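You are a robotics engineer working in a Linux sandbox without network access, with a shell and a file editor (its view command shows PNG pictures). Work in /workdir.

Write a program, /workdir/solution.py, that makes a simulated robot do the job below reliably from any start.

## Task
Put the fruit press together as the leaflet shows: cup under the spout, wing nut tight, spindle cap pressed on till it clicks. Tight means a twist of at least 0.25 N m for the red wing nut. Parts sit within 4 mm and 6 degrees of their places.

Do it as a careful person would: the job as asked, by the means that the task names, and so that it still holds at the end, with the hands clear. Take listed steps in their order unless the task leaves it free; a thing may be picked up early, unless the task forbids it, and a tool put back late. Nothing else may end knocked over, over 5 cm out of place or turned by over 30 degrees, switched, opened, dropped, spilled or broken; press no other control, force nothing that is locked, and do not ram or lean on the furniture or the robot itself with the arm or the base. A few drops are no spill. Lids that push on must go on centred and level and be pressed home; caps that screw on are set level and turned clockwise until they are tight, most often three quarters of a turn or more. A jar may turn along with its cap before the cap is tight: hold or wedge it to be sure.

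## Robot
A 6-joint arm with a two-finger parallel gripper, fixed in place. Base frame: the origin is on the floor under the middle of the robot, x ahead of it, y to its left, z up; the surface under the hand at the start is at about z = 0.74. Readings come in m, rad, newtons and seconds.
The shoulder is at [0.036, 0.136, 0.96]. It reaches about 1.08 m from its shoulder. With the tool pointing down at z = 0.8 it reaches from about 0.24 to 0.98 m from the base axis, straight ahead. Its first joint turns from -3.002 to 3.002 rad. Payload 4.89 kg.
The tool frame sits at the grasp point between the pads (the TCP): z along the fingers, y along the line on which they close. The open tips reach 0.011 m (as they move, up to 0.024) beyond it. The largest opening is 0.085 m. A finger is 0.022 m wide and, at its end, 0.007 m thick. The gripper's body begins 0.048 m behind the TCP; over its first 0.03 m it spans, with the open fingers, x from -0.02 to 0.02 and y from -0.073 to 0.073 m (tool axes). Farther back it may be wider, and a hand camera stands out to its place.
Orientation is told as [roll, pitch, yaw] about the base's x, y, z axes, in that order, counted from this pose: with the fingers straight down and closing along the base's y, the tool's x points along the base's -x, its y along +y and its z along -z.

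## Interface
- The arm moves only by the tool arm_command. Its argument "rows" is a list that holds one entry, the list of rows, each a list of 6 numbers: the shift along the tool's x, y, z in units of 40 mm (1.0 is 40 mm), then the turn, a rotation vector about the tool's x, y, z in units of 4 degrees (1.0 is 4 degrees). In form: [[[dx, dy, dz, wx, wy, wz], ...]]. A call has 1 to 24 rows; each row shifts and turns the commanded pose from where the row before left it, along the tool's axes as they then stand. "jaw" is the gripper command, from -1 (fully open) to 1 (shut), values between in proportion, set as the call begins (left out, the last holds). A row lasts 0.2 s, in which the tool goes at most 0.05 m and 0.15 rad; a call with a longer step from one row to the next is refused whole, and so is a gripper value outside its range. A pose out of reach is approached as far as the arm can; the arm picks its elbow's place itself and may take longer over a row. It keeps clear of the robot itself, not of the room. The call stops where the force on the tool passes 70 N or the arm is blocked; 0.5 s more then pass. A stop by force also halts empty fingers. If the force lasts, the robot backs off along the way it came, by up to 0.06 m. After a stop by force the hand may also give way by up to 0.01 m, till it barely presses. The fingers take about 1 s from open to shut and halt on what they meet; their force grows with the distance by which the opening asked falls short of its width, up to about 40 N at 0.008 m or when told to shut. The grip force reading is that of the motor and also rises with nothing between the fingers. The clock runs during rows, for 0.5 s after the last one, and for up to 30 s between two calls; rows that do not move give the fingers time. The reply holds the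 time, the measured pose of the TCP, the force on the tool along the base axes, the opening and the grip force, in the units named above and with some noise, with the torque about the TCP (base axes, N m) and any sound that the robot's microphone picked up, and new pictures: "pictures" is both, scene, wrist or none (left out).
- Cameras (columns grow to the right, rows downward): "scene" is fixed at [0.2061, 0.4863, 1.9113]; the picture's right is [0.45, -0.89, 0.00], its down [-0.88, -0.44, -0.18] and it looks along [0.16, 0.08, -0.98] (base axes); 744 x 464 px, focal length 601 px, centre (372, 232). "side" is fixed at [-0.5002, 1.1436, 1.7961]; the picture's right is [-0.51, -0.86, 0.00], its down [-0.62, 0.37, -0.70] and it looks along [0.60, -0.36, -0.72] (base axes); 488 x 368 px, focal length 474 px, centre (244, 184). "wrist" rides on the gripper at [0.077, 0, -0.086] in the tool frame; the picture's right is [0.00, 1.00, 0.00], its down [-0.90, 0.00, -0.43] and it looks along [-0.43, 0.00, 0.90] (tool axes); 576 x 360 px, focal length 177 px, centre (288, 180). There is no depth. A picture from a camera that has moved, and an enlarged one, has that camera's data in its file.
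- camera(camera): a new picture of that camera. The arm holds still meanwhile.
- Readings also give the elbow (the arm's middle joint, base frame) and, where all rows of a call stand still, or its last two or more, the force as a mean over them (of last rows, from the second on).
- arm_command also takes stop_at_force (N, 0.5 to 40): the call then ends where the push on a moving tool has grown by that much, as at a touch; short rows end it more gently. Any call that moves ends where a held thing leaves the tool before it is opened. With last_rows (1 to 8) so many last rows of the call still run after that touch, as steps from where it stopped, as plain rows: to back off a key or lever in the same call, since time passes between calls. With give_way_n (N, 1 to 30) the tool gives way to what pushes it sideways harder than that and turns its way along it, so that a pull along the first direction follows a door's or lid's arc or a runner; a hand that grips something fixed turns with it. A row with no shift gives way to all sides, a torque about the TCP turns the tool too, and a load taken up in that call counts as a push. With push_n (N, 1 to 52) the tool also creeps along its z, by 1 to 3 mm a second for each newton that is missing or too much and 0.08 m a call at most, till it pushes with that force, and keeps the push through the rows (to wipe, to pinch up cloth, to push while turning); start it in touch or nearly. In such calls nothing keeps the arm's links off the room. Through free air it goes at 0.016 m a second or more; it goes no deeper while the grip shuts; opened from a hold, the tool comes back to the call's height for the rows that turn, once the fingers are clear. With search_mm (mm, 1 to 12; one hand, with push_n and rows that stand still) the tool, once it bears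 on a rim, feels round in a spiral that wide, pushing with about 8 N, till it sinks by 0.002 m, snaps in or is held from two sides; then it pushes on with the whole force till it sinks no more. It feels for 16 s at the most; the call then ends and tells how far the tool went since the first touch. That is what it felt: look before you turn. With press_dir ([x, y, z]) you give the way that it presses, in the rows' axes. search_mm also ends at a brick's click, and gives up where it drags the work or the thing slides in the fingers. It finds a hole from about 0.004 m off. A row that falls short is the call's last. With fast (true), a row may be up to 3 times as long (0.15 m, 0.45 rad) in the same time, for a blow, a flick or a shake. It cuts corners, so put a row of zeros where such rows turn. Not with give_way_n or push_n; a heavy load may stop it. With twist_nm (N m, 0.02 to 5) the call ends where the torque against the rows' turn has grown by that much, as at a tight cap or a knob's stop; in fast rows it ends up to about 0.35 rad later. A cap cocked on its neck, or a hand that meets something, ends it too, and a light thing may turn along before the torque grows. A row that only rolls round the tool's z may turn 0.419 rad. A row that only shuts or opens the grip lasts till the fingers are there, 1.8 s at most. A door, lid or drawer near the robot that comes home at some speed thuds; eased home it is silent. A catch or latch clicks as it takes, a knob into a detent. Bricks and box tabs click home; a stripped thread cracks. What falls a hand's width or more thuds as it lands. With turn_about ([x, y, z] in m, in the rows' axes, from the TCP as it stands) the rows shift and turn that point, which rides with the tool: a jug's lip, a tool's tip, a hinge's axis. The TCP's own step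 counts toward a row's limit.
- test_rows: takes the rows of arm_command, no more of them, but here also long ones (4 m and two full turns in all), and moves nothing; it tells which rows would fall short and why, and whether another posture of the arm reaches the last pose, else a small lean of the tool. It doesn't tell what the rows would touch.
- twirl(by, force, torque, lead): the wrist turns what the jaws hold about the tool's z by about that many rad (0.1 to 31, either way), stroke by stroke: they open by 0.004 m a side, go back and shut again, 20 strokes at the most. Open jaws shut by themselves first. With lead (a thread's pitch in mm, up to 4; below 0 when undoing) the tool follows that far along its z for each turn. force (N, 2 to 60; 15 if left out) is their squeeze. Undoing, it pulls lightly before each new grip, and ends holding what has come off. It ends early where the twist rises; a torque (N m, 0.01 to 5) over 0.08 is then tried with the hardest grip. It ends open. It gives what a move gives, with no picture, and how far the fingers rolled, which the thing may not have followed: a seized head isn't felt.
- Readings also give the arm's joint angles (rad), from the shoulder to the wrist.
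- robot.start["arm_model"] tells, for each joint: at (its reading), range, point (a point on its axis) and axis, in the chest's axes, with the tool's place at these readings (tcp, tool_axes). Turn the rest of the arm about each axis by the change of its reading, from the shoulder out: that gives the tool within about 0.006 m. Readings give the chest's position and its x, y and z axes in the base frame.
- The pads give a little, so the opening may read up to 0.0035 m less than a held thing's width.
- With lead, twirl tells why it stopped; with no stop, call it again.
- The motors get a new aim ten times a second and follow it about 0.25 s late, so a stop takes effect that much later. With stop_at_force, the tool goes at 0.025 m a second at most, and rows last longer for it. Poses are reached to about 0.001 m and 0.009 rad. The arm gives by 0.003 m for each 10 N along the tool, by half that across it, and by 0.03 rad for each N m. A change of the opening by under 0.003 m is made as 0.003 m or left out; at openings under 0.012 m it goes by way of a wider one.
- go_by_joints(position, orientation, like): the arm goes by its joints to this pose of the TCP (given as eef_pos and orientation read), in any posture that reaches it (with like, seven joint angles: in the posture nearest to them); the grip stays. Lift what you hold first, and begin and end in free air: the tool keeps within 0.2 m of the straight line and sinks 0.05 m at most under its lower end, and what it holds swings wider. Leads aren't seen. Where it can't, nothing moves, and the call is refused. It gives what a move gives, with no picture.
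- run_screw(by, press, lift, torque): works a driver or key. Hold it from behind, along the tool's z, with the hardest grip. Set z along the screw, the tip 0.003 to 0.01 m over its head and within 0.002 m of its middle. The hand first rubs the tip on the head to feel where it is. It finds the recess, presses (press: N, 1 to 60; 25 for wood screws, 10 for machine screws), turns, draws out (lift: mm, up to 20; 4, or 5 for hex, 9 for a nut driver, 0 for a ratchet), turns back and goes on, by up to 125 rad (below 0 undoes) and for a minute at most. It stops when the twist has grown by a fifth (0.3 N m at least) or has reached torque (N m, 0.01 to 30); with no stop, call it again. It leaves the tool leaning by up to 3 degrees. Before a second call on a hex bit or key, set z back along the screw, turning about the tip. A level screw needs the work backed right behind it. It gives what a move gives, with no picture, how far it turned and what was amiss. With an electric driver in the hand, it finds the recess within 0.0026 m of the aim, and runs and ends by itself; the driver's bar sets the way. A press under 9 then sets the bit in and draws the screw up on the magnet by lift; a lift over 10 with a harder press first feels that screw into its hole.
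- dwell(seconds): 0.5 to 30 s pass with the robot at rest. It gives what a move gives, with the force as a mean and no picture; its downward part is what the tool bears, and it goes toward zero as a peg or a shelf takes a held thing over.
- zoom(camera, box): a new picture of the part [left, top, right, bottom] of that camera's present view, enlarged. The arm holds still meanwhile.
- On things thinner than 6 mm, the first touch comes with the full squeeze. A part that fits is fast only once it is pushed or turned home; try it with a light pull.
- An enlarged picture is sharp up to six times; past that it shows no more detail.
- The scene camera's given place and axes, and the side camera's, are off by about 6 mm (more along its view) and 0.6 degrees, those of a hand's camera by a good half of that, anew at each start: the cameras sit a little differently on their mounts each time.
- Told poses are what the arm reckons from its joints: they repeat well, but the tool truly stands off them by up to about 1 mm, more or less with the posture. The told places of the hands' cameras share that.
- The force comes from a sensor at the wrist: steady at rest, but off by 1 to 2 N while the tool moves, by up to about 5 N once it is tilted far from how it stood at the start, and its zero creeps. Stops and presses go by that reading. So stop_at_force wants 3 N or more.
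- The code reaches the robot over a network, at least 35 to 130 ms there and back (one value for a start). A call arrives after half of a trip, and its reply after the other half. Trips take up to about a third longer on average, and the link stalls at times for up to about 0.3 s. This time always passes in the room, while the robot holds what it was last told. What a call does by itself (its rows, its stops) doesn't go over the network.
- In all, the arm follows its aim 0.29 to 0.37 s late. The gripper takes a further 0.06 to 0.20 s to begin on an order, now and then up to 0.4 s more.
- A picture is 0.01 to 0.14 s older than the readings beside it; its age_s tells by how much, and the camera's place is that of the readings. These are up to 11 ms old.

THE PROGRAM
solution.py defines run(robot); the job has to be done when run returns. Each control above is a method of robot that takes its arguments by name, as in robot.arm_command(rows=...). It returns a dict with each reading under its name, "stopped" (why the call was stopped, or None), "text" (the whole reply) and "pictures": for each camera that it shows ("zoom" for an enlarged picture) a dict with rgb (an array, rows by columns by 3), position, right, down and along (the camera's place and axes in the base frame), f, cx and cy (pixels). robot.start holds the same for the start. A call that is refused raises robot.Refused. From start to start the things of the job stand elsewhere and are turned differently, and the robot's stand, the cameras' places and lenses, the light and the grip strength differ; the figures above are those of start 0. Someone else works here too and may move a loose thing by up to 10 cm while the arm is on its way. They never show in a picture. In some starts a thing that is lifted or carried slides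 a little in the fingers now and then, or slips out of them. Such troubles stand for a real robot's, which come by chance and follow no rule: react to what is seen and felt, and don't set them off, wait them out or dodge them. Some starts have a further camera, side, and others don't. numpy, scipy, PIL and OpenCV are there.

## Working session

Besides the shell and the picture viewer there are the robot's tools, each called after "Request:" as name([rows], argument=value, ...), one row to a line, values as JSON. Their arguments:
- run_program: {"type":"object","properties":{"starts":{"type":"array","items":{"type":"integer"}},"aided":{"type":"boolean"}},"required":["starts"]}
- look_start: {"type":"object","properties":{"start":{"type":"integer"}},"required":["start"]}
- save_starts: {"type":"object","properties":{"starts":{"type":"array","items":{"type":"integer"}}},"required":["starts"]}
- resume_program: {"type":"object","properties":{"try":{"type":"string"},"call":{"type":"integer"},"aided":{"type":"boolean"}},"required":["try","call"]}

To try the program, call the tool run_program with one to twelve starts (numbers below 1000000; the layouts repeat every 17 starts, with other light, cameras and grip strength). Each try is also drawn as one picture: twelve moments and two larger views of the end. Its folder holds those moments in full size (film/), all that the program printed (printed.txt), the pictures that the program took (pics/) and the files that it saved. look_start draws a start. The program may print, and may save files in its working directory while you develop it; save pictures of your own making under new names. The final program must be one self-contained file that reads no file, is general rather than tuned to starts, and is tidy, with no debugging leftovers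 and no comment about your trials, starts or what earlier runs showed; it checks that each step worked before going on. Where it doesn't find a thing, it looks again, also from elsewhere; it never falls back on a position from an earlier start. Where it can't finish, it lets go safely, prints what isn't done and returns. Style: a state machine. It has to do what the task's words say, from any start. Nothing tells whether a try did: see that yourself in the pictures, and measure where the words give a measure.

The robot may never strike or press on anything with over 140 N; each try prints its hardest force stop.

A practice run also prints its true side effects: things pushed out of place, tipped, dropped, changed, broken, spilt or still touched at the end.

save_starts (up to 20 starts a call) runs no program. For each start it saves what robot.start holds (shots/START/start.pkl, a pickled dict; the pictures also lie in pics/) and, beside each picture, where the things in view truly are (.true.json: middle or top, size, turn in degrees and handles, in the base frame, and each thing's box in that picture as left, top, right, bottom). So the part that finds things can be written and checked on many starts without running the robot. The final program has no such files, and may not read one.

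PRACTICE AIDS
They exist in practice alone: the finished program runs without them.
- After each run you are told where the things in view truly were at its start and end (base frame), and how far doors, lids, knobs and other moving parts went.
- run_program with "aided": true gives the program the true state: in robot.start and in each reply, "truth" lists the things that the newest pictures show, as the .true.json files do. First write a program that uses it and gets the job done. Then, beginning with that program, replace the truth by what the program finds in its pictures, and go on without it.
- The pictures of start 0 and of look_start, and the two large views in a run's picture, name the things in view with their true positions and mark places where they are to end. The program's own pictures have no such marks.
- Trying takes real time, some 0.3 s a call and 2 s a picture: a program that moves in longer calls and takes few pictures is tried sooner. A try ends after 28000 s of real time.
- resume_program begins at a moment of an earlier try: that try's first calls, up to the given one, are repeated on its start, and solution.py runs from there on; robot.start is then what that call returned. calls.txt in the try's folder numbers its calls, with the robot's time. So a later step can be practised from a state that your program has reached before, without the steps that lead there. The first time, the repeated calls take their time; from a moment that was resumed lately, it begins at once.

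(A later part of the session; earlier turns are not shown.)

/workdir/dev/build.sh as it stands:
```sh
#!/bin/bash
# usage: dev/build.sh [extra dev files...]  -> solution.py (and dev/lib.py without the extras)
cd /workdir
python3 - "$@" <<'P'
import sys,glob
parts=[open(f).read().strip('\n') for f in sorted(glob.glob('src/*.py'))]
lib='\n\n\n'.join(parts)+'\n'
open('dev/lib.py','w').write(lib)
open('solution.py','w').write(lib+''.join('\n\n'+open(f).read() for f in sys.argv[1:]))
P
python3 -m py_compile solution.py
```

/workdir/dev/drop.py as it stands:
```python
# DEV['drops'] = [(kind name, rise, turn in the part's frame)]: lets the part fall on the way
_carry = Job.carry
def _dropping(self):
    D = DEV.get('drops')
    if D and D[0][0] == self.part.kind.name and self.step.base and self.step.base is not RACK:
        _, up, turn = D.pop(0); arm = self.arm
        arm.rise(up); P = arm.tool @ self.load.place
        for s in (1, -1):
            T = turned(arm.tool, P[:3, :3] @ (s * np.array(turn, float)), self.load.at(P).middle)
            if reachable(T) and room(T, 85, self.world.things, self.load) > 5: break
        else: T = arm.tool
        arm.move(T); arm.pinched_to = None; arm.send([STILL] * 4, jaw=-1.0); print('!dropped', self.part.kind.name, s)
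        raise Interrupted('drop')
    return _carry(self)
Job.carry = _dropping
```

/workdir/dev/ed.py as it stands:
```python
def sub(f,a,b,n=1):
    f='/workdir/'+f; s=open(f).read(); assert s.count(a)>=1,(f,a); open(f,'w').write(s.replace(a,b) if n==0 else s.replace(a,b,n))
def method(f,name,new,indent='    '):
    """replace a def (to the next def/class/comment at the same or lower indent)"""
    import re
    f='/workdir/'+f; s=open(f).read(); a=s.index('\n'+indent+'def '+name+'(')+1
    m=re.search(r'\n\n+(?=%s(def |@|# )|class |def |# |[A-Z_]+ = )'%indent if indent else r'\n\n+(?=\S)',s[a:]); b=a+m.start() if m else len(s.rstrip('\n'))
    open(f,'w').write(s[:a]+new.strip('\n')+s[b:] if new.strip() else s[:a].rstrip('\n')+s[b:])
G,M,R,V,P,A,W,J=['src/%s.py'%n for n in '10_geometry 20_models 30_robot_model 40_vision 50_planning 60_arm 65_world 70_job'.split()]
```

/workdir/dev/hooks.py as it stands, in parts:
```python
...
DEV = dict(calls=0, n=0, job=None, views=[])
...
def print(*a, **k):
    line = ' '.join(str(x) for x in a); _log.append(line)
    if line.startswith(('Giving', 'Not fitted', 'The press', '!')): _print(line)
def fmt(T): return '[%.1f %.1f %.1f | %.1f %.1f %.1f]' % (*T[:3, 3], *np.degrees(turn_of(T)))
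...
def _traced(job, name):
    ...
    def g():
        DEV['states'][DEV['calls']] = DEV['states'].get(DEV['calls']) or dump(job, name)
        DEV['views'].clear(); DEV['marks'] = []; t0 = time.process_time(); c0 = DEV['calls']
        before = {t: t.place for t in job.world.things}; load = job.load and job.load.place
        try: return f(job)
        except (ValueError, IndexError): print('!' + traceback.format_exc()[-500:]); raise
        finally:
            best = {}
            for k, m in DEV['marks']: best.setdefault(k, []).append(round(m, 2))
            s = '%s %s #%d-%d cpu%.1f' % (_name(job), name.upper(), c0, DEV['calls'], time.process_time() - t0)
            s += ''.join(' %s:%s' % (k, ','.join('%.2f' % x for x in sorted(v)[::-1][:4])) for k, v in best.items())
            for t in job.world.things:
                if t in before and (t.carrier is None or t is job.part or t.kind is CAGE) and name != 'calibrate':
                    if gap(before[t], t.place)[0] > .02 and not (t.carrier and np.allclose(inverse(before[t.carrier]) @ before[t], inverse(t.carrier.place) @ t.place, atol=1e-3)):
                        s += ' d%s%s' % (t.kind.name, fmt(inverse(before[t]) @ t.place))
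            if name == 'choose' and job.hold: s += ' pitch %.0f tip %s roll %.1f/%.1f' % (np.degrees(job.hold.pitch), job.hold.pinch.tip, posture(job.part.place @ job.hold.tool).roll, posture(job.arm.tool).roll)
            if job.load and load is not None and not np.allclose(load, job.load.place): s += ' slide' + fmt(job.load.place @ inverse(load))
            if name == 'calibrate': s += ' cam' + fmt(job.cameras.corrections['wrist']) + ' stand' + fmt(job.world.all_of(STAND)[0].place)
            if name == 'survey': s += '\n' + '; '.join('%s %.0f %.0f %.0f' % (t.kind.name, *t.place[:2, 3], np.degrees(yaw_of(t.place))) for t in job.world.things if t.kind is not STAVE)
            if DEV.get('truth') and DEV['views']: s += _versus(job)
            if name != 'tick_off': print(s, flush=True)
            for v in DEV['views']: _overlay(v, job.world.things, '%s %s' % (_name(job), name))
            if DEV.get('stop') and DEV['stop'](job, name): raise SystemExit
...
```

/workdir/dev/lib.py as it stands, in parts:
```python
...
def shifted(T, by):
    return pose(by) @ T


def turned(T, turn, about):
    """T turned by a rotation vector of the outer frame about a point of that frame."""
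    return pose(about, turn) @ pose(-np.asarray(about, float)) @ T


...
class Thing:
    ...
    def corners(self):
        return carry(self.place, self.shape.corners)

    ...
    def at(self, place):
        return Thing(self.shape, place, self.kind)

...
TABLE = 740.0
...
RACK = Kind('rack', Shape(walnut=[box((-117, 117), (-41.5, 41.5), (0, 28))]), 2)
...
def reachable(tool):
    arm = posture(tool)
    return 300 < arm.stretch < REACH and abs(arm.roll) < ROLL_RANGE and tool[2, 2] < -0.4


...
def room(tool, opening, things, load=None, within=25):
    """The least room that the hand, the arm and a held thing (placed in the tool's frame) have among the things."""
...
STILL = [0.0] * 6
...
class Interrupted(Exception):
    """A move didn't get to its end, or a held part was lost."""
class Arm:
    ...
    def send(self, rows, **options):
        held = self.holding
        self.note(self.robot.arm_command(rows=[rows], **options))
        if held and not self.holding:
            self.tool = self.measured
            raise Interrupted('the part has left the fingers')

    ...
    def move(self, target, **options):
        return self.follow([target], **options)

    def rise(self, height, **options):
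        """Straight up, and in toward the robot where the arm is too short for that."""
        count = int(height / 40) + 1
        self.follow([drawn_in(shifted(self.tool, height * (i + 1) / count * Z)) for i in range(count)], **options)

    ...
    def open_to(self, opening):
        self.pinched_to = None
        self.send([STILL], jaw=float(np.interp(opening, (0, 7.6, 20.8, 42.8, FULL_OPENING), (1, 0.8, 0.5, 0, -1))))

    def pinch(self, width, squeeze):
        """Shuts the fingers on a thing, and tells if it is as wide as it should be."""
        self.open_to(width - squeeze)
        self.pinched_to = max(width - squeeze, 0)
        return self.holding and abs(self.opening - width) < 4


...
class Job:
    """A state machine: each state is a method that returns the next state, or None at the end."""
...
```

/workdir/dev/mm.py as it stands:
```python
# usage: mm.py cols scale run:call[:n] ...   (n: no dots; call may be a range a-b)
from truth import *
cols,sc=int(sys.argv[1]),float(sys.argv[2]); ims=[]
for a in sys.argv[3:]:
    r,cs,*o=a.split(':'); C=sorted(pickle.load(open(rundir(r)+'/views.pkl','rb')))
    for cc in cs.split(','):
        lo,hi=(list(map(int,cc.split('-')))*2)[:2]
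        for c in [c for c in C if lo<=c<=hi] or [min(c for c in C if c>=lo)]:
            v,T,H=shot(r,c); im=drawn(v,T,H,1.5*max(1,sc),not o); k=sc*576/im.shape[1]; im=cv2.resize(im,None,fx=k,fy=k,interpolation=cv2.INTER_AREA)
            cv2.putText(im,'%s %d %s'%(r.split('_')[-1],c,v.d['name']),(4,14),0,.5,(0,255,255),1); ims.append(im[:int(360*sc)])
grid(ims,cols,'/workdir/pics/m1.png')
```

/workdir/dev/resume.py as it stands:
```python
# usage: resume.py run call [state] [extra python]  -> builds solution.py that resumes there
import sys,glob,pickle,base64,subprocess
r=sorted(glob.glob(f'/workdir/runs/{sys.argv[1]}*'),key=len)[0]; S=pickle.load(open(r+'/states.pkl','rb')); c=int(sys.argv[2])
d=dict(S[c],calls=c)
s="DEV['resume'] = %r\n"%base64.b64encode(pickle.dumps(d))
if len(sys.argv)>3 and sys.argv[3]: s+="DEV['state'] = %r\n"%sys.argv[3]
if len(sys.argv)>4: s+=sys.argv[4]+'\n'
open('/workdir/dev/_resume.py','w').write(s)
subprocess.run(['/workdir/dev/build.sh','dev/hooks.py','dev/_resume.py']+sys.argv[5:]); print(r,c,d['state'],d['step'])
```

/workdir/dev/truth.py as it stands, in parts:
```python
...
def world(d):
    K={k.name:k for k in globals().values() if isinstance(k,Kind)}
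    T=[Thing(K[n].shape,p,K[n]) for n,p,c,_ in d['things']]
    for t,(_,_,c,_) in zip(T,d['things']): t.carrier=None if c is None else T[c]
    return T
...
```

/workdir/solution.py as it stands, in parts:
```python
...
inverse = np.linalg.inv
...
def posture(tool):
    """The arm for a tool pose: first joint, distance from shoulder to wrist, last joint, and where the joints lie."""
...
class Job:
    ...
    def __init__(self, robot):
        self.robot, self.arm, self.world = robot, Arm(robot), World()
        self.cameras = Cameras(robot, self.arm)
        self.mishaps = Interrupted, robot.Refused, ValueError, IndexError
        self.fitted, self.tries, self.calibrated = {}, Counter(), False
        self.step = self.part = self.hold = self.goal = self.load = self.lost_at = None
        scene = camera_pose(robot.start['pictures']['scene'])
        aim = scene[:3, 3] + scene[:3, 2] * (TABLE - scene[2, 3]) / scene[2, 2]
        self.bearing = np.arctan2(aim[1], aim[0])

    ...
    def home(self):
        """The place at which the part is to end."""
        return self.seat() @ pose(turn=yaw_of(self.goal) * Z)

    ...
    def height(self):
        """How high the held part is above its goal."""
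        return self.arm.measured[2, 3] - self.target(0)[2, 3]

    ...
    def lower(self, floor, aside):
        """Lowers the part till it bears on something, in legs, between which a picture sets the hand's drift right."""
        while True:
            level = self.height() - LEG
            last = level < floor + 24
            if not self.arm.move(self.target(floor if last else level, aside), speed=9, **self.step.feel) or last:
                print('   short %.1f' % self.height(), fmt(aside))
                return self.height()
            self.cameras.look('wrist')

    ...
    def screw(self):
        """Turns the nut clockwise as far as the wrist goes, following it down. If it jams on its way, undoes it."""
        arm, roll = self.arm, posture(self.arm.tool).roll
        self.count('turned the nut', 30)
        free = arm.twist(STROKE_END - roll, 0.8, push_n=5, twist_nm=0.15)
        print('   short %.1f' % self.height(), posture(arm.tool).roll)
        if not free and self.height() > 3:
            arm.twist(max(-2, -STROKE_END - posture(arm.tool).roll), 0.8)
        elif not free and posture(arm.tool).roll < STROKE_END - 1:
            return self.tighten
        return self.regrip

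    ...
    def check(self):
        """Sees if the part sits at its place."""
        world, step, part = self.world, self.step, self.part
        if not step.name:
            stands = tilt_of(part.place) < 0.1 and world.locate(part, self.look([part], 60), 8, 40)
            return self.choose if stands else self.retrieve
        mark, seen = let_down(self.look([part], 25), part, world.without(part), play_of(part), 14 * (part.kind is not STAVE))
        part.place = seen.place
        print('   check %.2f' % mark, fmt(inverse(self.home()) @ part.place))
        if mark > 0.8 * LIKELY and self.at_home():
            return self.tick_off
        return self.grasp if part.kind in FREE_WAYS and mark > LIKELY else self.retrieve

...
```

```bash
cd /workdir; for f in runs/0{24,26,28,34}_*/log.txt; do awk -v f=$f '/RECOVER/{print substr(f,6,12), $1,$2, "|", p2, "|", p1} /^   #/{p2=p1; p1=substr($0,4,22) substr($0,index($0," w"),90)}' $f; done | cut -c1-260 | sed 's/the thing that was held has left/LEFT/'
```

```text
024_start111 ^board RECOVER | #294 t587.8 jaw=-0.45  w70.1/44N  | #296 t591.6 z277.3 F [ w62.1/0N heard: thud stopped in row 7: the held thing left the tool; the commanded pose i
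024_start111 wing nut | #489 t951.4 jaw=0.43 z w31.7/44N  | #491 t954.7 z188.3 F [ w24.0/0N stopped in row 4: the held thing left the tool; the commanded pose is now the me
024_start113 block 2 | #372 t701.6 jaw=0.70 z w20.1/29N  | #373 t703.2 z66.3 F [0 w12.9/0N stopped in row 5: the held thing left the tool; the commanded pose is now the me
024_start114 board 1 | #344 t670.5 stop_at_fo w17.9/30N stopped in row 6: touch STOP | #345 t672.7 z215.3 F [ w12.0/1N stopped in row 9: the held thing left the tool; the commanded pose is now the me
024_start116 block 2 | #430 t836.2 jaw=0.70 z w20.0/32N  | #432 t840.8 z282.6 F [ w12.9/0N heard: thud stopped in row 10: the held thing left the tool; the commanded pose 
026_start124 board 2 | #380 t746.5 stop_at_fo w18.7/22N stopped in row 7: touch STOP | #381 t751.3 z264.4 F [ w0.0/0N stopped in row 16: the held thing left the tool; the commanded pose is now the me
028_start126 pan RECOVER | #47 t127.8 z61.1 F [0. w22.4/0N the forearm leant on something, up to 44 N hardest press of base, trunk or arm s | #48 t132.4 z300.3 F [- w22.4/0N hardest press of base, trunk or arm so far: 45 N 
028_start126 pan RECOVER | #66 t156.5 z60.3 F [0. w22.4/0N the forearm leant on something, up to 46 N hardest press of base, trunk or arm s | #67 t161.2 z298.8 F [0 w22.4/0N hardest press of base, trunk or arm so far: 46 N 
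028_start126 pan RECOVER | #76 t173.7 z60.6 F [1. w22.4/0N the forearm leant on something, up to 43 N hardest press of base, trunk or arm s | #77 t178.3 z299.4 F [0 w22.4/0N hardest press of base, trunk or arm so far: 46 N 
028_start126 pan RECOVER | #86 t190.2 z60.1 F [0. w22.4/0N the forearm leant on something, up to 48 N hardest press of base, trunk or arm s | #87 t194.8 z299.2 F [0 w22.4/0N hardest press of base, trunk or arm so far: 48 N 
028_start126 pan RECOVER | #96 t207.2 z62.2 F [0. w22.4/0N the forearm leant on something, up to 42 N hardest press of base, trunk or arm s | #97 t211.9 z299.6 F [0 w22.4/0N hardest press of base, trunk or arm so far: 48 N 
028_start126 pan RECOVER | #106 t224.3 z60.9 F [0 w22.4/0N the forearm leant on something, up to 41 N hardest press of base, trunk or arm s | #107 t229.0 z300.0 F [ w22.4/0N hardest press of base, trunk or arm so far: 48 N 
028_start126 pan RECOVER | #116 t241.2 z59.6 F [0 w22.4/0N the forearm leant on something, up to 45 N hardest press of base, trunk or arm s | #117 t246.4 z299.5 F [ w22.4/0N hardest press of base, trunk or arm so far: 48 N 
028_start126 pan RECOVER | #126 t258.8 z59.2 F [0 w22.4/0N the forearm leant on something, up to 49 N hardest press of base, trunk or arm s | #127 t264.1 z301.4 F [ w22.4/0N hardest press of base, trunk or arm so far: 49 N 
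028_start126 pan RECOVER | #135 t275.1 jaw=0.47 z w22.4/0N the forearm leant on something, up to 38 N hardest press of base, trunk or arm s | #136 t276.7 z62.3 F [0 w22.4/0N the forearm leant on something, up to 37 N hardest press of base, trunk or arm s
028_start137 pan RECOVER | #45 t115.9 jaw=1.00 z3 w3.2/26N  | #47 t118.9 z218.3 F [0 w0.0/24N stopped in row 5: the held thing left the tool; the commanded pose is now the me
028_start137 pan RECOVER | #56 t134.2 z58.3 F [-0 w22.7/0N stops so far: 1, the hardest at 70 N stopped in row 3: the force on the tool pas | #57 t139.2 z301.3 F [- w22.7/0N stops so far: 1, the hardest at 70 N 
028_start137 pan RECOVER | #90 t175.3 z57.7 F [0. w22.7/0N stops so far: 2, the hardest at 70 N stopped in row 3: the force on the tool pas | #91 t180.4 z300.0 F [- w22.7/0N stops so far: 2, the hardest at 70 N 
028_start137 pan RECOVER | #124 t216.5 z58.2 F [- w22.7/0N stops so far: 3, the hardest at 70 N stopped in row 3: the force on the tool pas | #125 t221.5 z301.2 F [ w22.7/0N stops so far: 3, the hardest at 70 N 
028_start138 ^board RECOVER | #292 t577.2 jaw=0.70 z w20.0/35N  | #294 t581.2 z260.7 F [ w12.9/0N heard: thud stopped in row 8: the held thing left the tool; the commanded pose i
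028_start140 ^board RECOVER | #298 t613.8 jaw=0.70 z w20.0/36N  | #300 t617.4 z277.6 F [ w13.2/0N heard: thud stopped in row 6: the held thing left the tool; the commanded pose i
028_start142 ^board RECOVER | #337 t671.6 jaw=-0.45  w70.1/34N  | #339 t675.7 z252.2 F [ w61.6/0N heard: thud stopped in row 8: the held thing left the tool; the commanded pose i
034_start127 block 1 | #436 t828.7 jaw=0.70 z w20.0/24N  | #438 t831.9 z202.3 F [ w12.8/0N stopped in row 4: the held thing left the tool; the commanded pose is now the me
034_start129 cage RECOVER | #92 t213.1 jaw=0.84 z7 w14.0/24N  | #93 t214.6 z101.9 F [0 w5.9/0N stopped in row 5: the held thing left the tool; the commanded pose is now the mea
034_start129 cage RECOVER | #116 t271.1 jaw=0.84 z w14.0/24N  | #118 t274.7 z321.5 F [ w5.9/0N heard: thud stopped in row 7: the held thing left the tool; the commanded pose is
034_start129 ^board RECOVER | #415 t821.3 jaw=-0.45  w69.8/31N  | #417 t825.0 z252.8 F [ w62.0/0N heard: thud stopped in row 8: the held thing left the tool; the commanded pose i
034_start130 plate RECOVER | #446 t877.2 jaw=0.47 z w30.4/34N  | #448 t881.9 z253.4 F [ w19.9/0N heard: thud stopped in row 10: the held thing left the tool; the commanded pose 
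034_start131 ^board RECOVER | #340 t656.2 jaw=-0.45  w70.0/30N  | #342 t659.9 z252.9 F [ w61.6/0N heard: thud stopped in row 6: the held thing left the tool; the commanded pose i
034_start137 ~cap RECOVER | #24 t81.1 jaw=0.65 z28 w22.0/29N  | #26 t85.1 z245.9 F [0. w14.7/0N heard: thud stopped in row 10: the held thing left the tool; the commanded pose 
034_start139 ^board RECOVER | #314 t626.8 jaw=0.70 z w20.0/26N  | #316 t630.8 z285.5 F [ w12.4/0N heard: thud stopped in row 8: the held thing left the tool; the commanded pose i
```

```bash
cd /workdir/dev; python3 mm.py 3 1 037_start128:503,513-518:n; grep -n "#50[0-9]\|#51[01]" ../runs/037_start128/log.txt | cut -c1-200
```

```text
51:   #502 t1046.0 stop_at_force=6.00 z74.2 F [1.0, 0.5, 1.1] M [-0.1, 0.14, -0.02] w52.9/0N 
52:wing nut AIM #500-503 cpu0.1 wing nut:0.77 dwing nut[0.5 -0.1 0.0 | 0.0 0.0 0.1] Tstand(-1.4 2.2 -0.2 0 t0) Tcage(-0.9 1.0 -0.2 0 t0)
53:   #505 t1050.0 stop_at_force=4.00 z27.9 F [0.6, 0.6, 0.5] M [-0.1, 0.07, -0.02] w52.9/0N 
54:   #506 t1052.4 jaw=0.43 z28.0 F [1.2, 0.9, 1.1] M [-0.1, 0.12, -0.01] w31.1/32N 
55:wing nut GRASP #503-507 cpu0.0
56:   #510 t1059.6 jaw=-1.00 z132.2 F [1.6, 1.8, 0.0] M [-0.25, 0.23, 0.02] w85.1/0N heard: thud, thud, thud 
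58:wing nut CARRY #507-510 cpu0.0
59:wing nut RECOVER #510-511 cpu0.0
60:wing nut RETRIEVE #511-511 cpu0.0
61:wing nut INSPECT #511-518 cpu73.5 wing nut:0.16,0.15,0.14,0.14 Tstand(-1.4 2.2 -0.2 0 t0) Tcage(-0.9 1.0 -0.2 0 t0)
```

View /workdir/pics/m1.png

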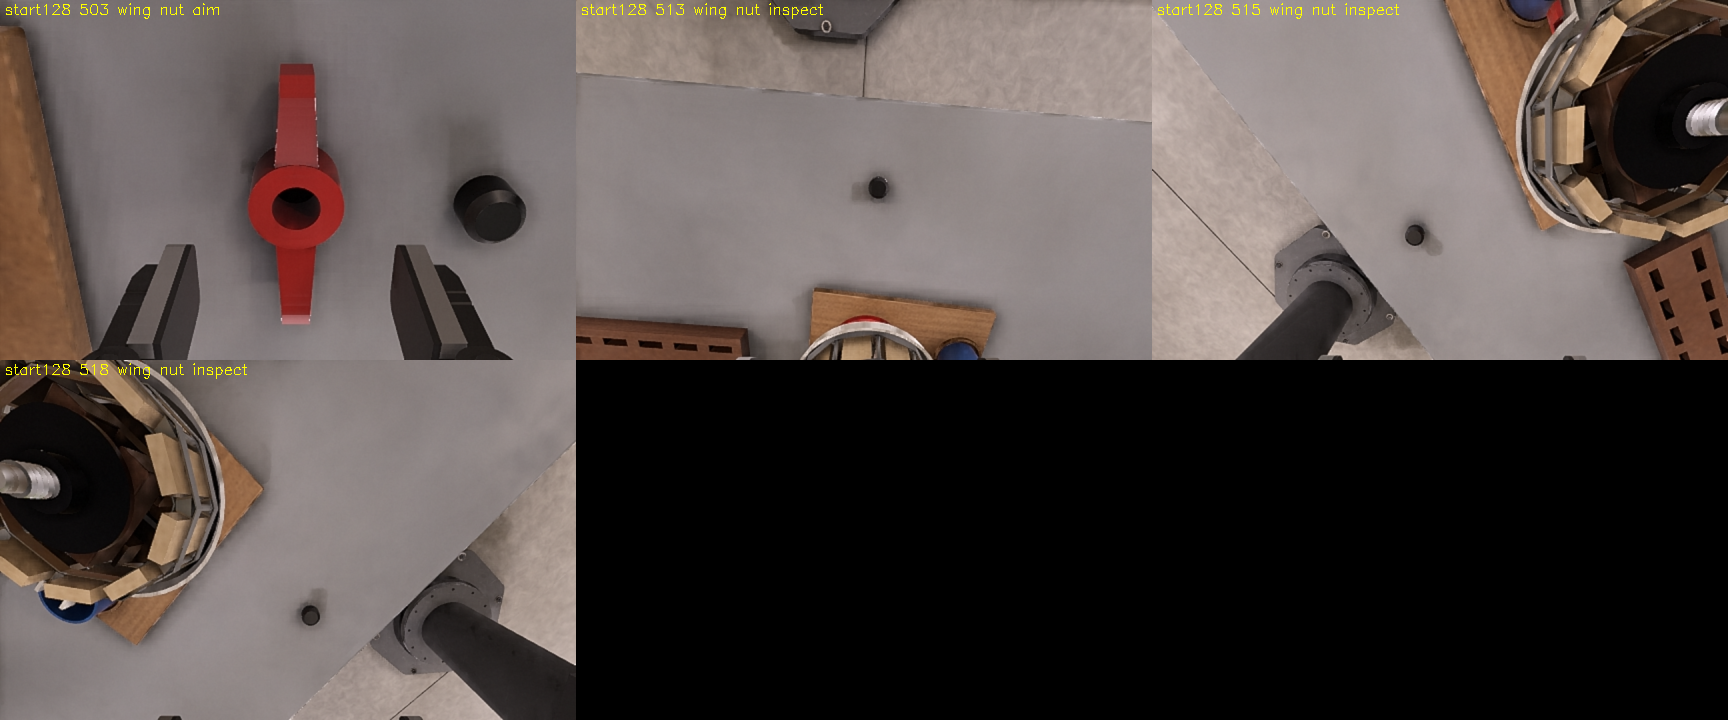

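```bash
cd /workdir; sed -i "s/if name == 'choose' and job.hold: /if name == 'choose' and job.hold and job.part: /" dev/hooks.py; python3 dev/resume.py 034_start128 422 '' "DEV['drops']=[('wing nut',0,(1.0,0,0)),('wing nut',10,(-1.0,0,0)),('wing nut',20,(0,0.6,0))]; DEV['stop']=lambda j,n: n=='regrip' or n=='survey'" dev/drop.py
```

```text
/workdir/runs/034_start128 422 tick_off block 1
```

Request:
resume_program(try="034_start128", call=422, aided=true)

```text
start 128: the program ran to its end; ended at 1242 s after 120 calls; force stops 0; side effects: none; picture: runs/038_start128/film.png
truly, at the start (base frame, m): press stand middle [0.394, 0.651, 0.845], turned -139.0 degrees; blue juice cup middle [0.373, 0.407, 0.766], turned -9.0 degrees; white juice pan middle [0.174, 0.887, 0.751], turned -139.0 degrees; hoop cage middle [0.126, 0.67, 0.773], turned 47.0 degrees; stave middle [0.564, 0.493, 0.792], turned -45.0 degrees; stave middle [0.595, 0.461, 0.792], turned -45.0 degrees; stave middle [0.627, 0.429, 0.792], turned -45.0 degrees; stave middle [0.659, 0.397, 0.792], turned -45.0 degrees; stave middle [0.69, 0.365, 0.792], turned -45.0 degrees; stave middle [0.598, 0.527, 0.792], turned -45.0 degrees; stave middle [0.63, 0.495, 0.792], turned -45.0 degrees; stave middle [0.661, 0.463, 0.792], turned -45.0 degrees; stave middle [0.693, 0.431, 0.792], turned -45.0 degrees; stave middle [0.724, 0.399, 0.792], turned -45.0 degrees; half-round pressing board middle [0.741, 0.514, 0.761], turned -127.0 degrees; pressing block middle [0.714, 0.256, 0.759], turned 4.0 degrees
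truly, at the end (base frame, m): press stand middle [0.394, 0.651, 0.845], turned -139.0 degrees; blue juice cup middle [0.34, 0.713, 0.782], turned 93.0 degrees; white juice pan middle [0.409, 0.635, 0.831], turned -139.0 degrees; hoop cage middle [0.421, 0.62, 0.857], turned 39.0 degrees; stave middle [0.455, 0.673, 0.868], turned -33.0 degrees; stave middle [0.418, 0.683, 0.868], turned 3.0 degrees; stave middle [0.479, 0.643, 0.868], turned 111.0 degrees; stave middle [0.382, 0.669, 0.868], turned 39.0 degrees; stave middle [0.482, 0.605, 0.868], turned 75.0 degrees; stave middle [0.362, 0.636, 0.868], turned 75.0 degrees; stave middle [0.461, 0.573, 0.868], turned 39.0 degrees; stave middle [0.364, 0.598, 0.868], turned 111.0 degrees; stave middle [0.425, 0.559, 0.868], turned 3.0 degrees; stave middle [0.388, 0.569, 0.868], turned -33.0 degrees; half-round pressing board middle [0.44, 0.599, 0.845], turned -139.0 degrees; pressing block middle [0.407, 0.607, 0.879], turned 41.0 degrees
!dropped wing nut -1
!dropped wing nut -1
!dropped wing nut 1
fitted 18 rss 214
```

```bash
cd /workdir; grep -v "^   #" runs/038_start128/log.txt | sed 's/ Tstand.*//' | grep -v "APPROACH\|GRASP\|CARRY\|RECOVER\|RETRIEVE\|INSERT\|RELEASE" | cut -c1-150
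```

```text
plate CHOOSE #422-422 cpu0.3 pitch -0 tip [0.  0.  8.5] roll -0.1/-1.5
plate AIM #425-428 cpu0.1 plate:0.82 dplate[0.3 -0.1 -0.0 | 0.0 0.0 0.0]
   centre 0.79 [0.7 -0.7 -0.0 | -0.0 0.0 0.0]
plate ALIGN #435-437 cpu1.7 slide[-0.3 0.4 -0.4 | 0.1 0.1 -0.1]
   short 0.8 [0.0 0.0 0.0 | 0.0 0.0 0.0]
   check 0.77 [0.4 0.8 0.0 | -0.1 -0.2 0.0]
plate CHECK #442-443 cpu2.0 plate:0.77,0.77,0.77,0.77 dplate[0.4 0.8 0.0 | -0.1 -0.2 0.0]
wing nut CHOOSE #443-443 cpu0.1 pitch -0 tip [0. 0. 4.] roll -1.4/0.1
wing nut AIM #446-449 cpu0.2 wing nut:0.75 dwing nut[0.2 -0.3 0.0 | 0.0 0.0 0.1]
!dropped wing nut -1
wing nut INSPECT #455-468 cpu49.6 wing nut:0.80,0.78,0.77,0.77 cap:0.82,0.81,0.70 dcap[0.3 0.1 -0.0 | 0.0 0.0 0.0] dwing nut[0.2 -1.0 0.0 | -0.0 0.0 -
wing nut CHOOSE #468-468 cpu0.1 pitch -0 tip [0. 0. 4.] roll -1.4/1.5
wing nut AIM #472-475 cpu0.1 wing nut:0.78 dwing nut[0.5 -0.3 0.0 | 0.0 0.0 0.1]
!dropped wing nut -1
wing nut INSPECT #482-495 cpu43.8 wing nut:0.81,0.78,0.78,0.78 cap:0.81,0.80,0.73 dcap[0.6 -0.1 -0.0 | 0.0 -0.0 0.0] dwing nut[-0.1 -1.6 0.0 | -0.0 -0
wing nut CHOOSE #495-495 cpu0.1 pitch -0 tip [0. 0. 4.] roll -1.5/1.5
wing nut AIM #499-502 cpu0.2 wing nut:0.78 dwing nut[0.6 -0.2 0.0 | 0.0 0.0 0.1]
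!dropped wing nut 1
wing nut INSPECT #510-523 cpu41.7 wing nut:0.77,0.75,0.75,0.75 cap:0.81,0.79,0.76 dcap[0.2 -0.1 -0.0 | 0.0 0.0 0.0] dwing nut[-2.7 15.5 -0.0 | 0.0 -0.
wing nut CHOOSE #523-523 cpu0.1 pitch 15 tip [0. 0. 4.] roll -1.3/1.5
wing nut AIM #526-529 cpu0.2 wing nut:0.78 dwing nut[0.2 -0.4 0.0 | 0.0 0.0 0.1]
   centre 0.58 [-0.6 0.6 0.0 | -0.0 0.0 -0.0]
wing nut ALIGN #536-538 cpu0.7
   short 9.2 [0.0 0.0 0.0 | 0.0 0.0 0.0]
wing nut REGRIP #539-542 cpu0.1
```

```bash
cd /workdir; cat > dev/drop.py <<'E'
# DEV['drops'] = [(kind name, fall height, turn in the part's frame)]: lets the part fall on the way
_carry = Job.carry
def _dropping(self):
    D = DEV.get('drops')
    if D and D[0][0] == self.part.kind.name and self.step.base and self.step.base is not RACK:
        _, up, turn = D.pop(0); arm = self.arm; things = self.world.things; wide = min(self.hold.pinch.width + 14, 85)
        arm.rise(80); P = arm.tool @ self.load.place; options = []
        for s in (1, -1):
            for yaw in (0, .8, -.8, 1.6, -1.6):
                mid = self.load.at(P).middle
                T = turned(turned(arm.tool, P[:3, :3] @ (s * np.array(turn, float)), mid), yaw * Z, mid)
                if reachable(T) and room(T, wide, things, self.load) > 5:
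                    d = 0
                    while room(shifted(T, -(d + 3) * Z), wide, things, self.load) > 4 and self.load.at(shifted(T, -d * Z) @ self.load.place).corners[:, 2].min() > TABLE + up: d += 3
                    options.append((d - 3 * abs(yaw), d, T))
        _, d, T = max(options, key=lambda o: o[0], default=(0, 80, arm.tool))
        arm.move(T); arm.move(shifted(T, -d * Z), speed=80); print('!dropped', self.part.kind.name, len(options), round(self.load.at(arm.tool @ self.load.place).corners[:, 2].min() - TABLE))
        arm.open_to(wide); arm.send([STILL] * 4)
        raise Interrupted('drop')
    return _carry(self)
Job.carry = _dropping
E
grep -n "^block . CHOOSE" runs/034_start128/log.txt | cut -c1-100
```

```text
316:block 2 CHOOSE #374-374 cpu0.2 pitch -0 tip [23  0 18] roll 1.2/-1.5
336:block 1 CHOOSE #399-399 cpu0.2 pitch -0 tip [23  0 18] roll -1.5/-1.4
```

```bash
cd /workdir; python3 dev/resume.py 034_start128 399 '' "DEV['drops']=[('block',10,(0.8,0,0)),('block',20,(0,1.0,0)),('wing nut',8,(1.05,0,0)),('wing nut',25,(1.05,0,0))]; DEV['stop']=lambda j,n: n=='regrip' or n=='survey'" dev/drop.py
```

```text
/workdir/runs/034_start128 399 tick_off block 2
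```

Request:
resume_program(try="034_start128", call=399, aided=true)

```text
start 128: the program ran to its end; ended at 1351 s after 200 calls; force stops 0; side effects: none; picture: runs/039_start128/film.png
truly, at the start (base frame, m): press stand middle [0.394, 0.651, 0.845], turned -139.0 degrees; blue juice cup middle [0.373, 0.407, 0.766], turned -9.0 degrees; white juice pan middle [0.174, 0.887, 0.751], turned -139.0 degrees; hoop cage middle [0.126, 0.67, 0.773], turned 47.0 degrees; stave middle [0.564, 0.493, 0.792], turned -45.0 degrees; stave middle [0.595, 0.461, 0.792], turned -45.0 degrees; stave middle [0.627, 0.429, 0.792], turned -45.0 degrees; stave middle [0.659, 0.397, 0.792], turned -45.0 degrees; stave middle [0.69, 0.365, 0.792], turned -45.0 degrees; stave middle [0.598, 0.527, 0.792], turned -45.0 degrees; stave middle [0.63, 0.495, 0.792], turned -45.0 degrees; stave middle [0.661, 0.463, 0.792], turned -45.0 degrees; stave middle [0.693, 0.431, 0.792], turned -45.0 degrees; stave middle [0.724, 0.399, 0.792], turned -45.0 degrees; half-round pressing board middle [0.741, 0.514, 0.761], turned -127.0 degrees; pressing block middle [0.714, 0.256, 0.759], turned 4.0 degrees
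truly, at the end (base frame, m): press stand middle [0.394, 0.651, 0.845], turned -139.0 degrees; blue juice cup middle [0.34, 0.713, 0.782], turned 93.0 degrees; white juice pan middle [0.409, 0.635, 0.831], turned -139.0 degrees; hoop cage middle [0.421, 0.62, 0.857], turned 39.0 degrees; stave middle [0.455, 0.673, 0.868], turned -33.0 degrees; stave middle [0.418, 0.683, 0.868], turned 3.0 degrees; stave middle [0.479, 0.643, 0.868], turned 111.0 degrees; stave middle [0.382, 0.669, 0.868], turned 39.0 degrees; stave middle [0.482, 0.605, 0.868], turned 75.0 degrees; stave middle [0.362, 0.636, 0.868], turned 75.0 degrees; stave middle [0.461, 0.573, 0.868], turned 39.0 degrees; stave middle [0.364, 0.598, 0.868], turned 111.0 degrees; stave middle [0.425, 0.559, 0.868], turned 3.0 degrees; stave middle [0.388, 0.569, 0.868], turned -33.0 degrees; half-round pressing board middle [0.44, 0.599, 0.845], turned -140.0 degrees; pressing block middle [0.406, 0.606, 0.879], turned 41.0 degrees
!dropped block 9 8
!dropped block 6 19
!dropped wing nut 5 17
!dropped wing nut 4 23
fitted 18 rss 227
```

```bash
cd /workdir; grep -v "^   #" runs/039_start128/log.txt | sed 's/ Tstand.*//' | grep -v "APPROACH\|CARRY\|RECOVER\|RETRIEVE\|INSERT\|RELEASE" | cut -c1-190
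```

```text
block 1 CHOOSE #399-399 cpu0.5 pitch -0 tip [23  0 18] roll -1.5/-1.4
block 1 AIM #402-405 cpu0.1 block:0.71 dblock[0.1 0.3 -0.0 | 0.0 0.0 -0.4]
block 1 GRASP #405-409 cpu0.0
!dropped block 9 8
block 1 INSPECT #415-428 cpu9.2 block:0.68,0.67,0.67,0.67 rack:0.28,0.28,0.19,0.14 dblock[2.4 15.8 0.0 | -0.0 0.0 -3.5]
block 1 CHOOSE #428-428 cpu0.2 pitch -0 tip [23  0 18] roll -1.5/1.5
block 1 AIM #432-435 cpu0.1 block:0.67 dblock[0.5 -0.1 -0.0 | -0.0 0.0 0.5]
block 1 GRASP #435-439 cpu0.0
!dropped block 6 19
block 1 INSPECT #445-458 cpu9.6 block:0.72,0.70,0.69,0.69 rack:0.66,0.66,0.44,0.44 dblock[-35.3 -2.0 -0.0 | 0.0 -0.0 3.2]
block 1 CHOOSE #458-458 cpu0.3 pitch -0 tip [23  0 18] roll -1.5/1.5
block 1 AIM #462-465 cpu0.1 block:0.76 dblock[-0.3 0.0 -0.0 | -0.0 0.0 -0.3]
block 1 GRASP #465-469 cpu0.0
   centre 0.71 [0.6 0.4 -0.0 | -0.0 0.0 -0.0]
block 1 ALIGN #472-474 cpu0.3 slide[-0.4 -0.0 -0.6 | -0.0 0.5 0.0]
   short 0.9 [0.0 0.0 0.0 | 0.0 0.0 0.0]
   check 0.86 [0.6 0.1 0.0 | 0.2 -0.2 -0.1]
block 1 CHECK #481-482 cpu1.2 block:0.87,0.87,0.87,0.87 dblock[0.6 0.1 0.0 | 0.2 -0.2 -0.1]
plate CHOOSE #482-482 cpu0.4 pitch -0 tip [0.  0.  8.5] roll -0.1/-1.5
plate AIM #485-488 cpu0.2 plate:0.83 dplate[0.3 -0.1 -0.0 | 0.0 0.0 -0.0]
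plate GRASP #488-492 cpu0.0
   centre 0.87 [0.5 -1.0 -0.0 | -0.0 0.0 0.0]
plate ALIGN #495-497 cpu1.4 slide[0.2 0.4 0.1 | 0.0 0.2 -0.0]
   short 0.4 [0.0 0.0 0.0 | 0.0 0.0 0.0]
   check 0.74 [0.9 0.6 0.0 | -0.0 -0.3 0.0]
plate CHECK #502-503 cpu1.2 plate:0.77,0.76,0.76,0.74 dplate[0.9 0.6 0.0 | -0.0 -0.3 0.0]
wing nut CHOOSE #503-503 cpu0.1 pitch -0 tip [0. 0. 4.] roll -1.4/0.1
wing nut AIM #506-509 cpu0.1 wing nut:0.76 dwing nut[0.1 -0.4 0.0 | 0.0 0.0 0.1]
wing nut GRASP #509-513 cpu0.0
!dropped wing nut 5 17
wing nut INSPECT #519-532 cpu52.0 wing nut:0.82,0.80,0.80,0.80 cap:0.81,0.80,0.79,0.79 dcap[0.0 0.3 -0.0 | 0.0 -0.0 0.0] dwing nut[15.6 14.9 0.0 | 0.0 -0.0 133.3]
wing nut CHOOSE #532-532 cpu0.1 pitch -0 tip [0. 0. 4.] roll -0.7/1.5
wing nut AIM #535-538 cpu0.2 wing nut:0.79 dwing nut[-0.1 -0.3 0.0 | -0.0 -0.0 0.1]
wing nut GRASP #538-542 cpu0.0
!dropped wing nut 4 23
wing nut INSPECT #548-561 cpu108.1 wing nut:0.82,0.81,0.81,0.81 rack:0.00,0.00,0.00,0.00 cap:0.53,0.12,0.11,0.01 dcap[0.3 -0.0 -0.0 | 0.0 0.0 0.0] dwing nut[1.1 -52.4 2.0 | 9.9 0.1 -178.0]
~wing nut CHOOSE #561-561 cpu0.1 pitch -0 tip [0. 0. 4.] roll -0.8/1.5
~wing nut AIM #564-567 cpu0.1 wing nut:0.79 dwing nut[0.1 -0.2 0.0 | 0.0 -0.0 -0.1]
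~wing nut GRASP #567-571 cpu0.0
~wing nut ALIGN #574-576 cpu0.8 slide[-0.1 0.4 -0.1 | -0.0 -0.0 -0.0]
   short 0.7 [0.0 0.0 0.0 | 0.0 0.0 0.0]
~wing nut CHECK #579-580 cpu0.4 wing nut:0.70,0.70,0.25,0.25 dwing nut[-0.1 0.2 0.0 | 0.0 0.0 0.0]
wing nut CHOOSE #580-580 cpu0.0 pitch -0 tip [0. 0. 4.] roll -1.5/-1.5
wing nut AIM #583-586 cpu0.1 wing nut:0.79 dwing nut[0.4 -0.4 0.0 | 0.0 0.0 0.0]
wing nut GRASP #586-590 cpu0.0
   centre 0.88 [-1.0 0.7 0.0 | -0.0 0.0 -0.0]
wing nut ALIGN #593-595 cpu0.7 slide[0.9 0.5 -0.4 | 0.1 0.3 0.0]
   short 9.8 [0.0 0.0 0.0 | 0.0 0.0 0.0]
wing nut REGRIP #596-599 cpu0.1
```

```bash
cd /workdir; cp -r src /tmp/src_039; cd dev; cat > _e.py <<'E'
from ed import *
sub(J,"""                print('   short %.1f' % self.height(), fmt(aside))
""","")
sub(J,"""        print('   short %.1f' % self.height(), posture(arm.tool).roll)
""","")
sub(J,"""        print('   check %.2f' % mark, fmt(inverse(self.home()) @ part.place))
""","")
sub(J,"Interrupted, robot.Refused, ValueError, IndexError","Interrupted, robot.Refused, ValueError, IndexError, cv2.error")
E
python3 _e.py; cat >> hooks.py <<'E'
_lower = Job.lower
def lower(self, floor, aside):
    h = _lower(self, floor, aside); print('   short %.1f' % h, fmt(aside)); return h
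Job.lower = lower
E
./build.sh; cd ..; grep -n "print(" solution.py; python3 - <<'E'
import ast,re,collections
s=open('solution.py').read(); t=ast.parse(s); names=set()
for n in ast.walk(t):
    if isinstance(n,(ast.FunctionDef,ast.ClassDef)): names.add(n.name)
    if isinstance(n,ast.Name) and isinstance(n.ctx,ast.Store): names.add(n.id)
    if isinstance(n,ast.Attribute) and isinstance(n.ctx,ast.Store): names.add(n.attr)
    if isinstance(n,ast.alias): names.add(n.asname or n.name)
    if isinstance(n,ast.arg): names.add(n.arg)
load=collections.Counter()
for n in ast.walk(t):
    if isinstance(n,ast.Name) and isinstance(n.ctx,ast.Load): load[n.id]+=1
    if isinstance(n,ast.Attribute) and isinstance(n.ctx,ast.Load): load[n.attr]+=1
print('unused',[n for n in names if not load[n]])
for f in ast.walk(t):
    if isinstance(f,ast.FunctionDef):
        st={n.id for n in ast.walk(f) if isinstance(n,ast.Name) and isinstance(n.ctx,ast.Store)}|{a.arg for a in f.args.args}
        ld={n.id for n in ast.walk(f) if isinstance(n,ast.Name) and isinstance(n.ctx,ast.Load)}
        if st-ld-{'_','self'}: print(f.name,st-ld)
print(len(s.split('\n')),max(map(len,s.split('\n'))),sum(len(l)>125 for l in s.split('\n')))
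E
head -30 runs/039_start128/calls.txt | cut -c1-200
```

```text
1369:                print(f'Giving up: {reason}.')
1936:        print(f'Not fitted: {", ".join(undone)}.' if undone else 'The press is put together.')
unused ['PAN_FLOOR', '_', '__init__']
1941 140 14
1 3.2 s arm_command
2 3.4 s camera
3 8.9 s zoom
4 9.1 s zoom
5 9.2 s zoom
6 36.6 s arm_command
7 42.3 s arm_command
8 43.9 s arm_command
9 44.0 s zoom
10 49.2 s arm_command
11 49.3 s zoom
12 54.7 s arm_command
13 54.8 s zoom
14 59.9 s arm_command
15 60.0 s zoom
16 63.6 s arm_command
17 67.7 s arm_command
18 67.8 s zoom
19 70.7 s arm_command
20 72.8 s arm_command
21 73.0 s zoom
22 74.5 s arm_command
23 77.0 s arm_command
24 78.6 s arm_command
25 80.4 s arm_command
26 85.1 s arm_command
27 85.2 s zoom
28 87.3 s arm_command
29 87.4 s zoom
30 89.6 s arm_command
```

```bash
cd /workdir; for f in runs/034_*/log.txt; do grep -B7 "TIGHTEN" $f | grep -v "^   short" | sed 's/ Tstand.*//' | cut -c1-210 | tail -6; echo; done
```

```text
   #567 t1266.5 push_n=5.00 twist_nm=0.15 z210.0 F [0.5, 0.2, 1.1] M [-0.08, 0.01, -0.2] w31.7/20N stopped in row 2: the torque grew by the amount asked; the commanded pose is now the measured one STOP
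wing nut SCREW #566-567 cpu0.0
   #568 t1273.3 twist_nm=0.65 z209.8 F [0.1, -0.4, 1.1] M [0.05, 0.08, 0.03] w31.7/20N 
   #569 t1277.1 twist_nm=0.42 z209.7 F [-1.2, 0.6, 1.0] M [-0.02, -0.03, 0.04] w31.9/20N stopped in row 10: the torque grew by the amount asked; the commanded pose is now the measured one STOP
   #570 t1278.5 jaw=-0.22 z209.7 F [-0.1, 0.1, 1.4] M [0.0, -0.04, 0.02] w51.7/0N 
wing nut TIGHTEN #567-571 cpu0.1

wing nut GRASP #605-608 cpu0.0
   #609 t1273.4 push_n=5.00 twist_nm=0.15 z210.5 F [-0.6, 1.1, -0.6] M [0.05, -0.04, -0.11] w31.7/31N stopped in row 6: the torque grew by the amount asked; the commanded pose is now the measured one STOP
wing nut SCREW #608-609 cpu0.0
   #610 t1279.5 twist_nm=0.56 z210.4 F [0.2, -0.1, -1.2] M [0.0, 0.03, 0.01] w31.7/31N stopped in row 14: the torque grew by the amount asked; the commanded pose is now the measured one STOP
   #611 t1280.8 jaw=-0.22 z210.4 F [0.6, 0.2, -1.1] M [-0.03, 0.07, 0.03] w51.9/0N 
wing nut TIGHTEN #609-612 cpu0.0

   #563 t1255.1 push_n=5.00 twist_nm=0.15 z209.5 F [1.3, 0.1, 1.2] M [0.04, 0.06, -0.29] w31.6/32N stopped in row 2: the torque grew by the amount asked; the commanded pose is now the measured one STOP
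wing nut SCREW #562-563 cpu0.0
   #564 t1263.2 twist_nm=0.74 z209.3 F [1.0, -0.1, 0.5] M [0.02, 0.15, 0.05] w31.9/31N 
   #565 t1265.3 twist_nm=0.40 z209.0 F [1.1, 0.0, 0.8] M [0.03, 0.09, -0.01] w31.6/31N stopped in row 8: the torque grew by the amount asked; the commanded pose is now the measured one STOP
   #566 t1266.7 jaw=-0.22 z209.1 F [0.7, -0.1, 0.4] M [0.0, 0.09, -0.02] w52.1/0N 
wing nut TIGHTEN #563-567 cpu0.1

   #660 t1386.0 push_n=5.00 twist_nm=0.15 z210.1 F [0.1, -0.5, 0.2] M [0.1, -0.07, -0.19] w31.6/31N stopped in row 8: the torque grew by the amount asked; the commanded pose is now the measured one STOP
wing nut SCREW #659-660 cpu0.0
   #661 t1393.1 twist_nm=0.64 z209.9 F [0.4, 0.1, 0.1] M [0.04, 0.05, 0.15] w32.4/32N 
   #662 t1395.3 twist_nm=0.30 z210.0 F [0.2, 0.2, -0.2] M [0.05, 0.01, -0.11] w31.6/32N stopped in row 9: the torque grew by the amount asked; the commanded pose is now the measured one STOP
   #663 t1396.6 jaw=-0.22 z210.0 F [0.1, 0.1, -0.3] M [-0.05, 0.02, 0.01] w51.9/0N 
wing nut TIGHTEN #660-664 cpu0.1

   #594 t1279.2 push_n=5.00 twist_nm=0.15 z209.5 F [-0.1, -0.9, 0.4] M [0.14, -0.03, -0.17] w31.5/34N stopped in row 9: the torque grew by the amount asked; the commanded pose is now the measured one STOP
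wing nut SCREW #593-594 cpu0.0
   #595 t1288.4 twist_nm=0.62 z209.2 F [1.6, -0.8, -0.3] M [0.13, 0.2, 0.23] w32.3/34N 
   #596 t1291.2 twist_nm=0.22 z209.3 F [0.6, -1.1, -0.6] M [0.09, 0.03, -0.09] w31.5/33N stopped in row 12: the torque grew by the amount asked; the commanded pose is now the measured one STOP
   #597 t1292.5 jaw=-0.22 z209.3 F [0.5, -0.7, -0.4] M [0.1, 0.07, 0.01] w52.1/0N 
wing nut TIGHTEN #594-598 cpu0.1

   #588 t1246.3 push_n=5.00 twist_nm=0.15 z209.7 F [-0.1, 0.2, 1.1] M [-0.13, 0.05, -0.22] w31.7/30N stopped in row 13: the torque grew by the amount asked; the commanded pose is now the measured one STOP
wing nut SCREW #587-588 cpu0.0
   #589 t1253.4 twist_nm=0.67 z209.6 F [-0.6, -0.9, 0.1] M [0.06, -0.06, 0.21] w32.4/33N 
   #590 t1255.7 twist_nm=0.24 z209.6 F [-0.5, -1.4, 0.0] M [0.11, -0.1, -0.17] w31.7/31N stopped in row 9: the torque grew by the amount asked; the commanded pose is now the measured one STOP
   #591 t1257.0 jaw=-0.22 z209.6 F [-0.2, -0.5, 0.4] M [0.02, -0.01, 0.0] w52.0/0N 
wing nut TIGHTEN #588-592 cpu0.1


   #647 t1428.0 push_n=5.00 twist_nm=0.15 z210.3 F [-0.5, -0.1, -0.2] M [0.08, -0.08, -0.25] w31.6/30N stopped in row 12: the torque grew by the amount asked; the commanded pose is now the measured one STOP
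wing nut SCREW #646-647 cpu0.0
   #648 t1435.9 twist_nm=0.70 z210.3 F [2.4, 1.8, -0.4] M [0.31, -0.12, 0.16] w32.4/32N 
   #649 t1438.2 twist_nm=0.29 z210.1 F [-0.2, -0.9, 0.0] M [0.14, -0.07, -0.12] w31.6/30N stopped in row 8: the torque grew by the amount asked; the commanded pose is now the measured one STOP
   #650 t1439.5 jaw=-0.22 z210.1 F [-0.4, -0.5, -0.6] M [0.09, -0.05, 0.0] w52.0/0N 
wing nut TIGHTEN #647-651 cpu0.1
```

```bash
cd /workdir; grep -h -o "stopped[^ ]* *[=:] *.\{0,80\}" runs/*/printed.txt | sort | uniq -c | sort -rn | head -8; grep -h "torque grew" runs/*/printed.txt | cut -c1-220 | head -5; grep -n "stopped" dev/x_*.py dev/explib.py | head
```

```text
dev/x_gw.py:6:        _print(t, 'short %.1f' % self.height(), fmt(inverse(self.target(self.height())) @ arm.tool), arm.force, arm.torque, arm.reply['stopped'], [(P[:3, 3].round(1).tolist(), d['tilt'], d['yaw']) for P, d in T])
dev/explib.py:23:            if s.last['stopped']: break
dev/explib.py:24:        if s.last['stopped']:
dev/explib.py:25:            print('stopped',s.last['stopped']); s.p=np.array(s.last['eef_pos']); s.R=rot(s.last)
```

```bash
cd /workdir; cat > solution.py <<'E'
def run(robot):
    robot.arm_command(rows=[[[0,0,-1,0,0,0]]*3])
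    for i in range(3):
        r=robot.arm_command(rows=[[[0,0,0,0,0,5*(-1)**i]]*4],twist_nm=0.02)
        print(repr(r['stopped']), list(r.keys()) if i==0 else '')
E
```

```text
(no output)
```

Request:
resume_program(try="034_start128", call=399, aided=true)

```text
start 128: the program ran to its end; ended at 818 s after 4 calls; force stops 0; side effects: none; picture: runs/040_start128/film.png
truly, at the start (base frame, m): press stand middle [0.394, 0.651, 0.845], turned -139.0 degrees; blue juice cup middle [0.373, 0.407, 0.766], turned -9.0 degrees; white juice pan middle [0.174, 0.887, 0.751], turned -139.0 degrees; hoop cage middle [0.126, 0.67, 0.773], turned 47.0 degrees; stave middle [0.564, 0.493, 0.792], turned -45.0 degrees; stave middle [0.595, 0.461, 0.792], turned -45.0 degrees; stave middle [0.627, 0.429, 0.792], turned -45.0 degrees; stave middle [0.659, 0.397, 0.792], turned -45.0 degrees; stave middle [0.69, 0.365, 0.792], turned -45.0 degrees; stave middle [0.598, 0.527, 0.792], turned -45.0 degrees; stave middle [0.63, 0.495, 0.792], turned -45.0 degrees; stave middle [0.661, 0.463, 0.792], turned -45.0 degrees; stave middle [0.693, 0.431, 0.792], turned -45.0 degrees; stave middle [0.724, 0.399, 0.792], turned -45.0 degrees; half-round pressing board middle [0.741, 0.514, 0.761], turned -127.0 degrees; pressing block middle [0.714, 0.256, 0.759], turned 4.0 degrees
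truly, at the end (base frame, m): press stand middle [0.394, 0.651, 0.845], turned -139.0 degrees; blue juice cup middle [0.34, 0.713, 0.782], turned 93.0 degrees; white juice pan middle [0.409, 0.635, 0.831], turned -139.0 degrees; hoop cage middle [0.421, 0.62, 0.857], turned 39.0 degrees; stave middle [0.455, 0.673, 0.868], turned -33.0 degrees; stave middle [0.418, 0.683, 0.868], turned 3.0 degrees; stave middle [0.479, 0.643, 0.868], turned 111.0 degrees; stave middle [0.382, 0.669, 0.868], turned 39.0 degrees; stave middle [0.482, 0.605, 0.868], turned 75.0 degrees; stave middle [0.362, 0.636, 0.868], turned 75.0 degrees; stave middle [0.461, 0.573, 0.868], turned 39.0 degrees; stave middle [0.364, 0.598, 0.868], turned 111.0 degrees; stave middle [0.425, 0.559, 0.868], turned 3.0 degrees; stave middle [0.388, 0.569, 0.868], turned -33.0 degrees; half-round pressing board middle [0.44, 0.599, 0.845], turned -139.0 degrees; pressing block middle [0.714, 0.256, 0.759], turned 4.0 degrees
'stopped in row 3: the torque grew by the amount asked; the commanded pose is now the measured one' ['stopped', 'text', 'time_s', 'eef_pos', 'orientation', 'force', 'wrist_torque', 'grip_width', 'finger_force', 'joint angles', 'elbow', "joints allow a turn about the tool's z of", 'chest position', 'chest axes', 'stopped in row 3', 'truth', 'pictures']
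None 
'stopped in row 3: the torque grew by the amount asked; the commanded pose is now the measured one'
```

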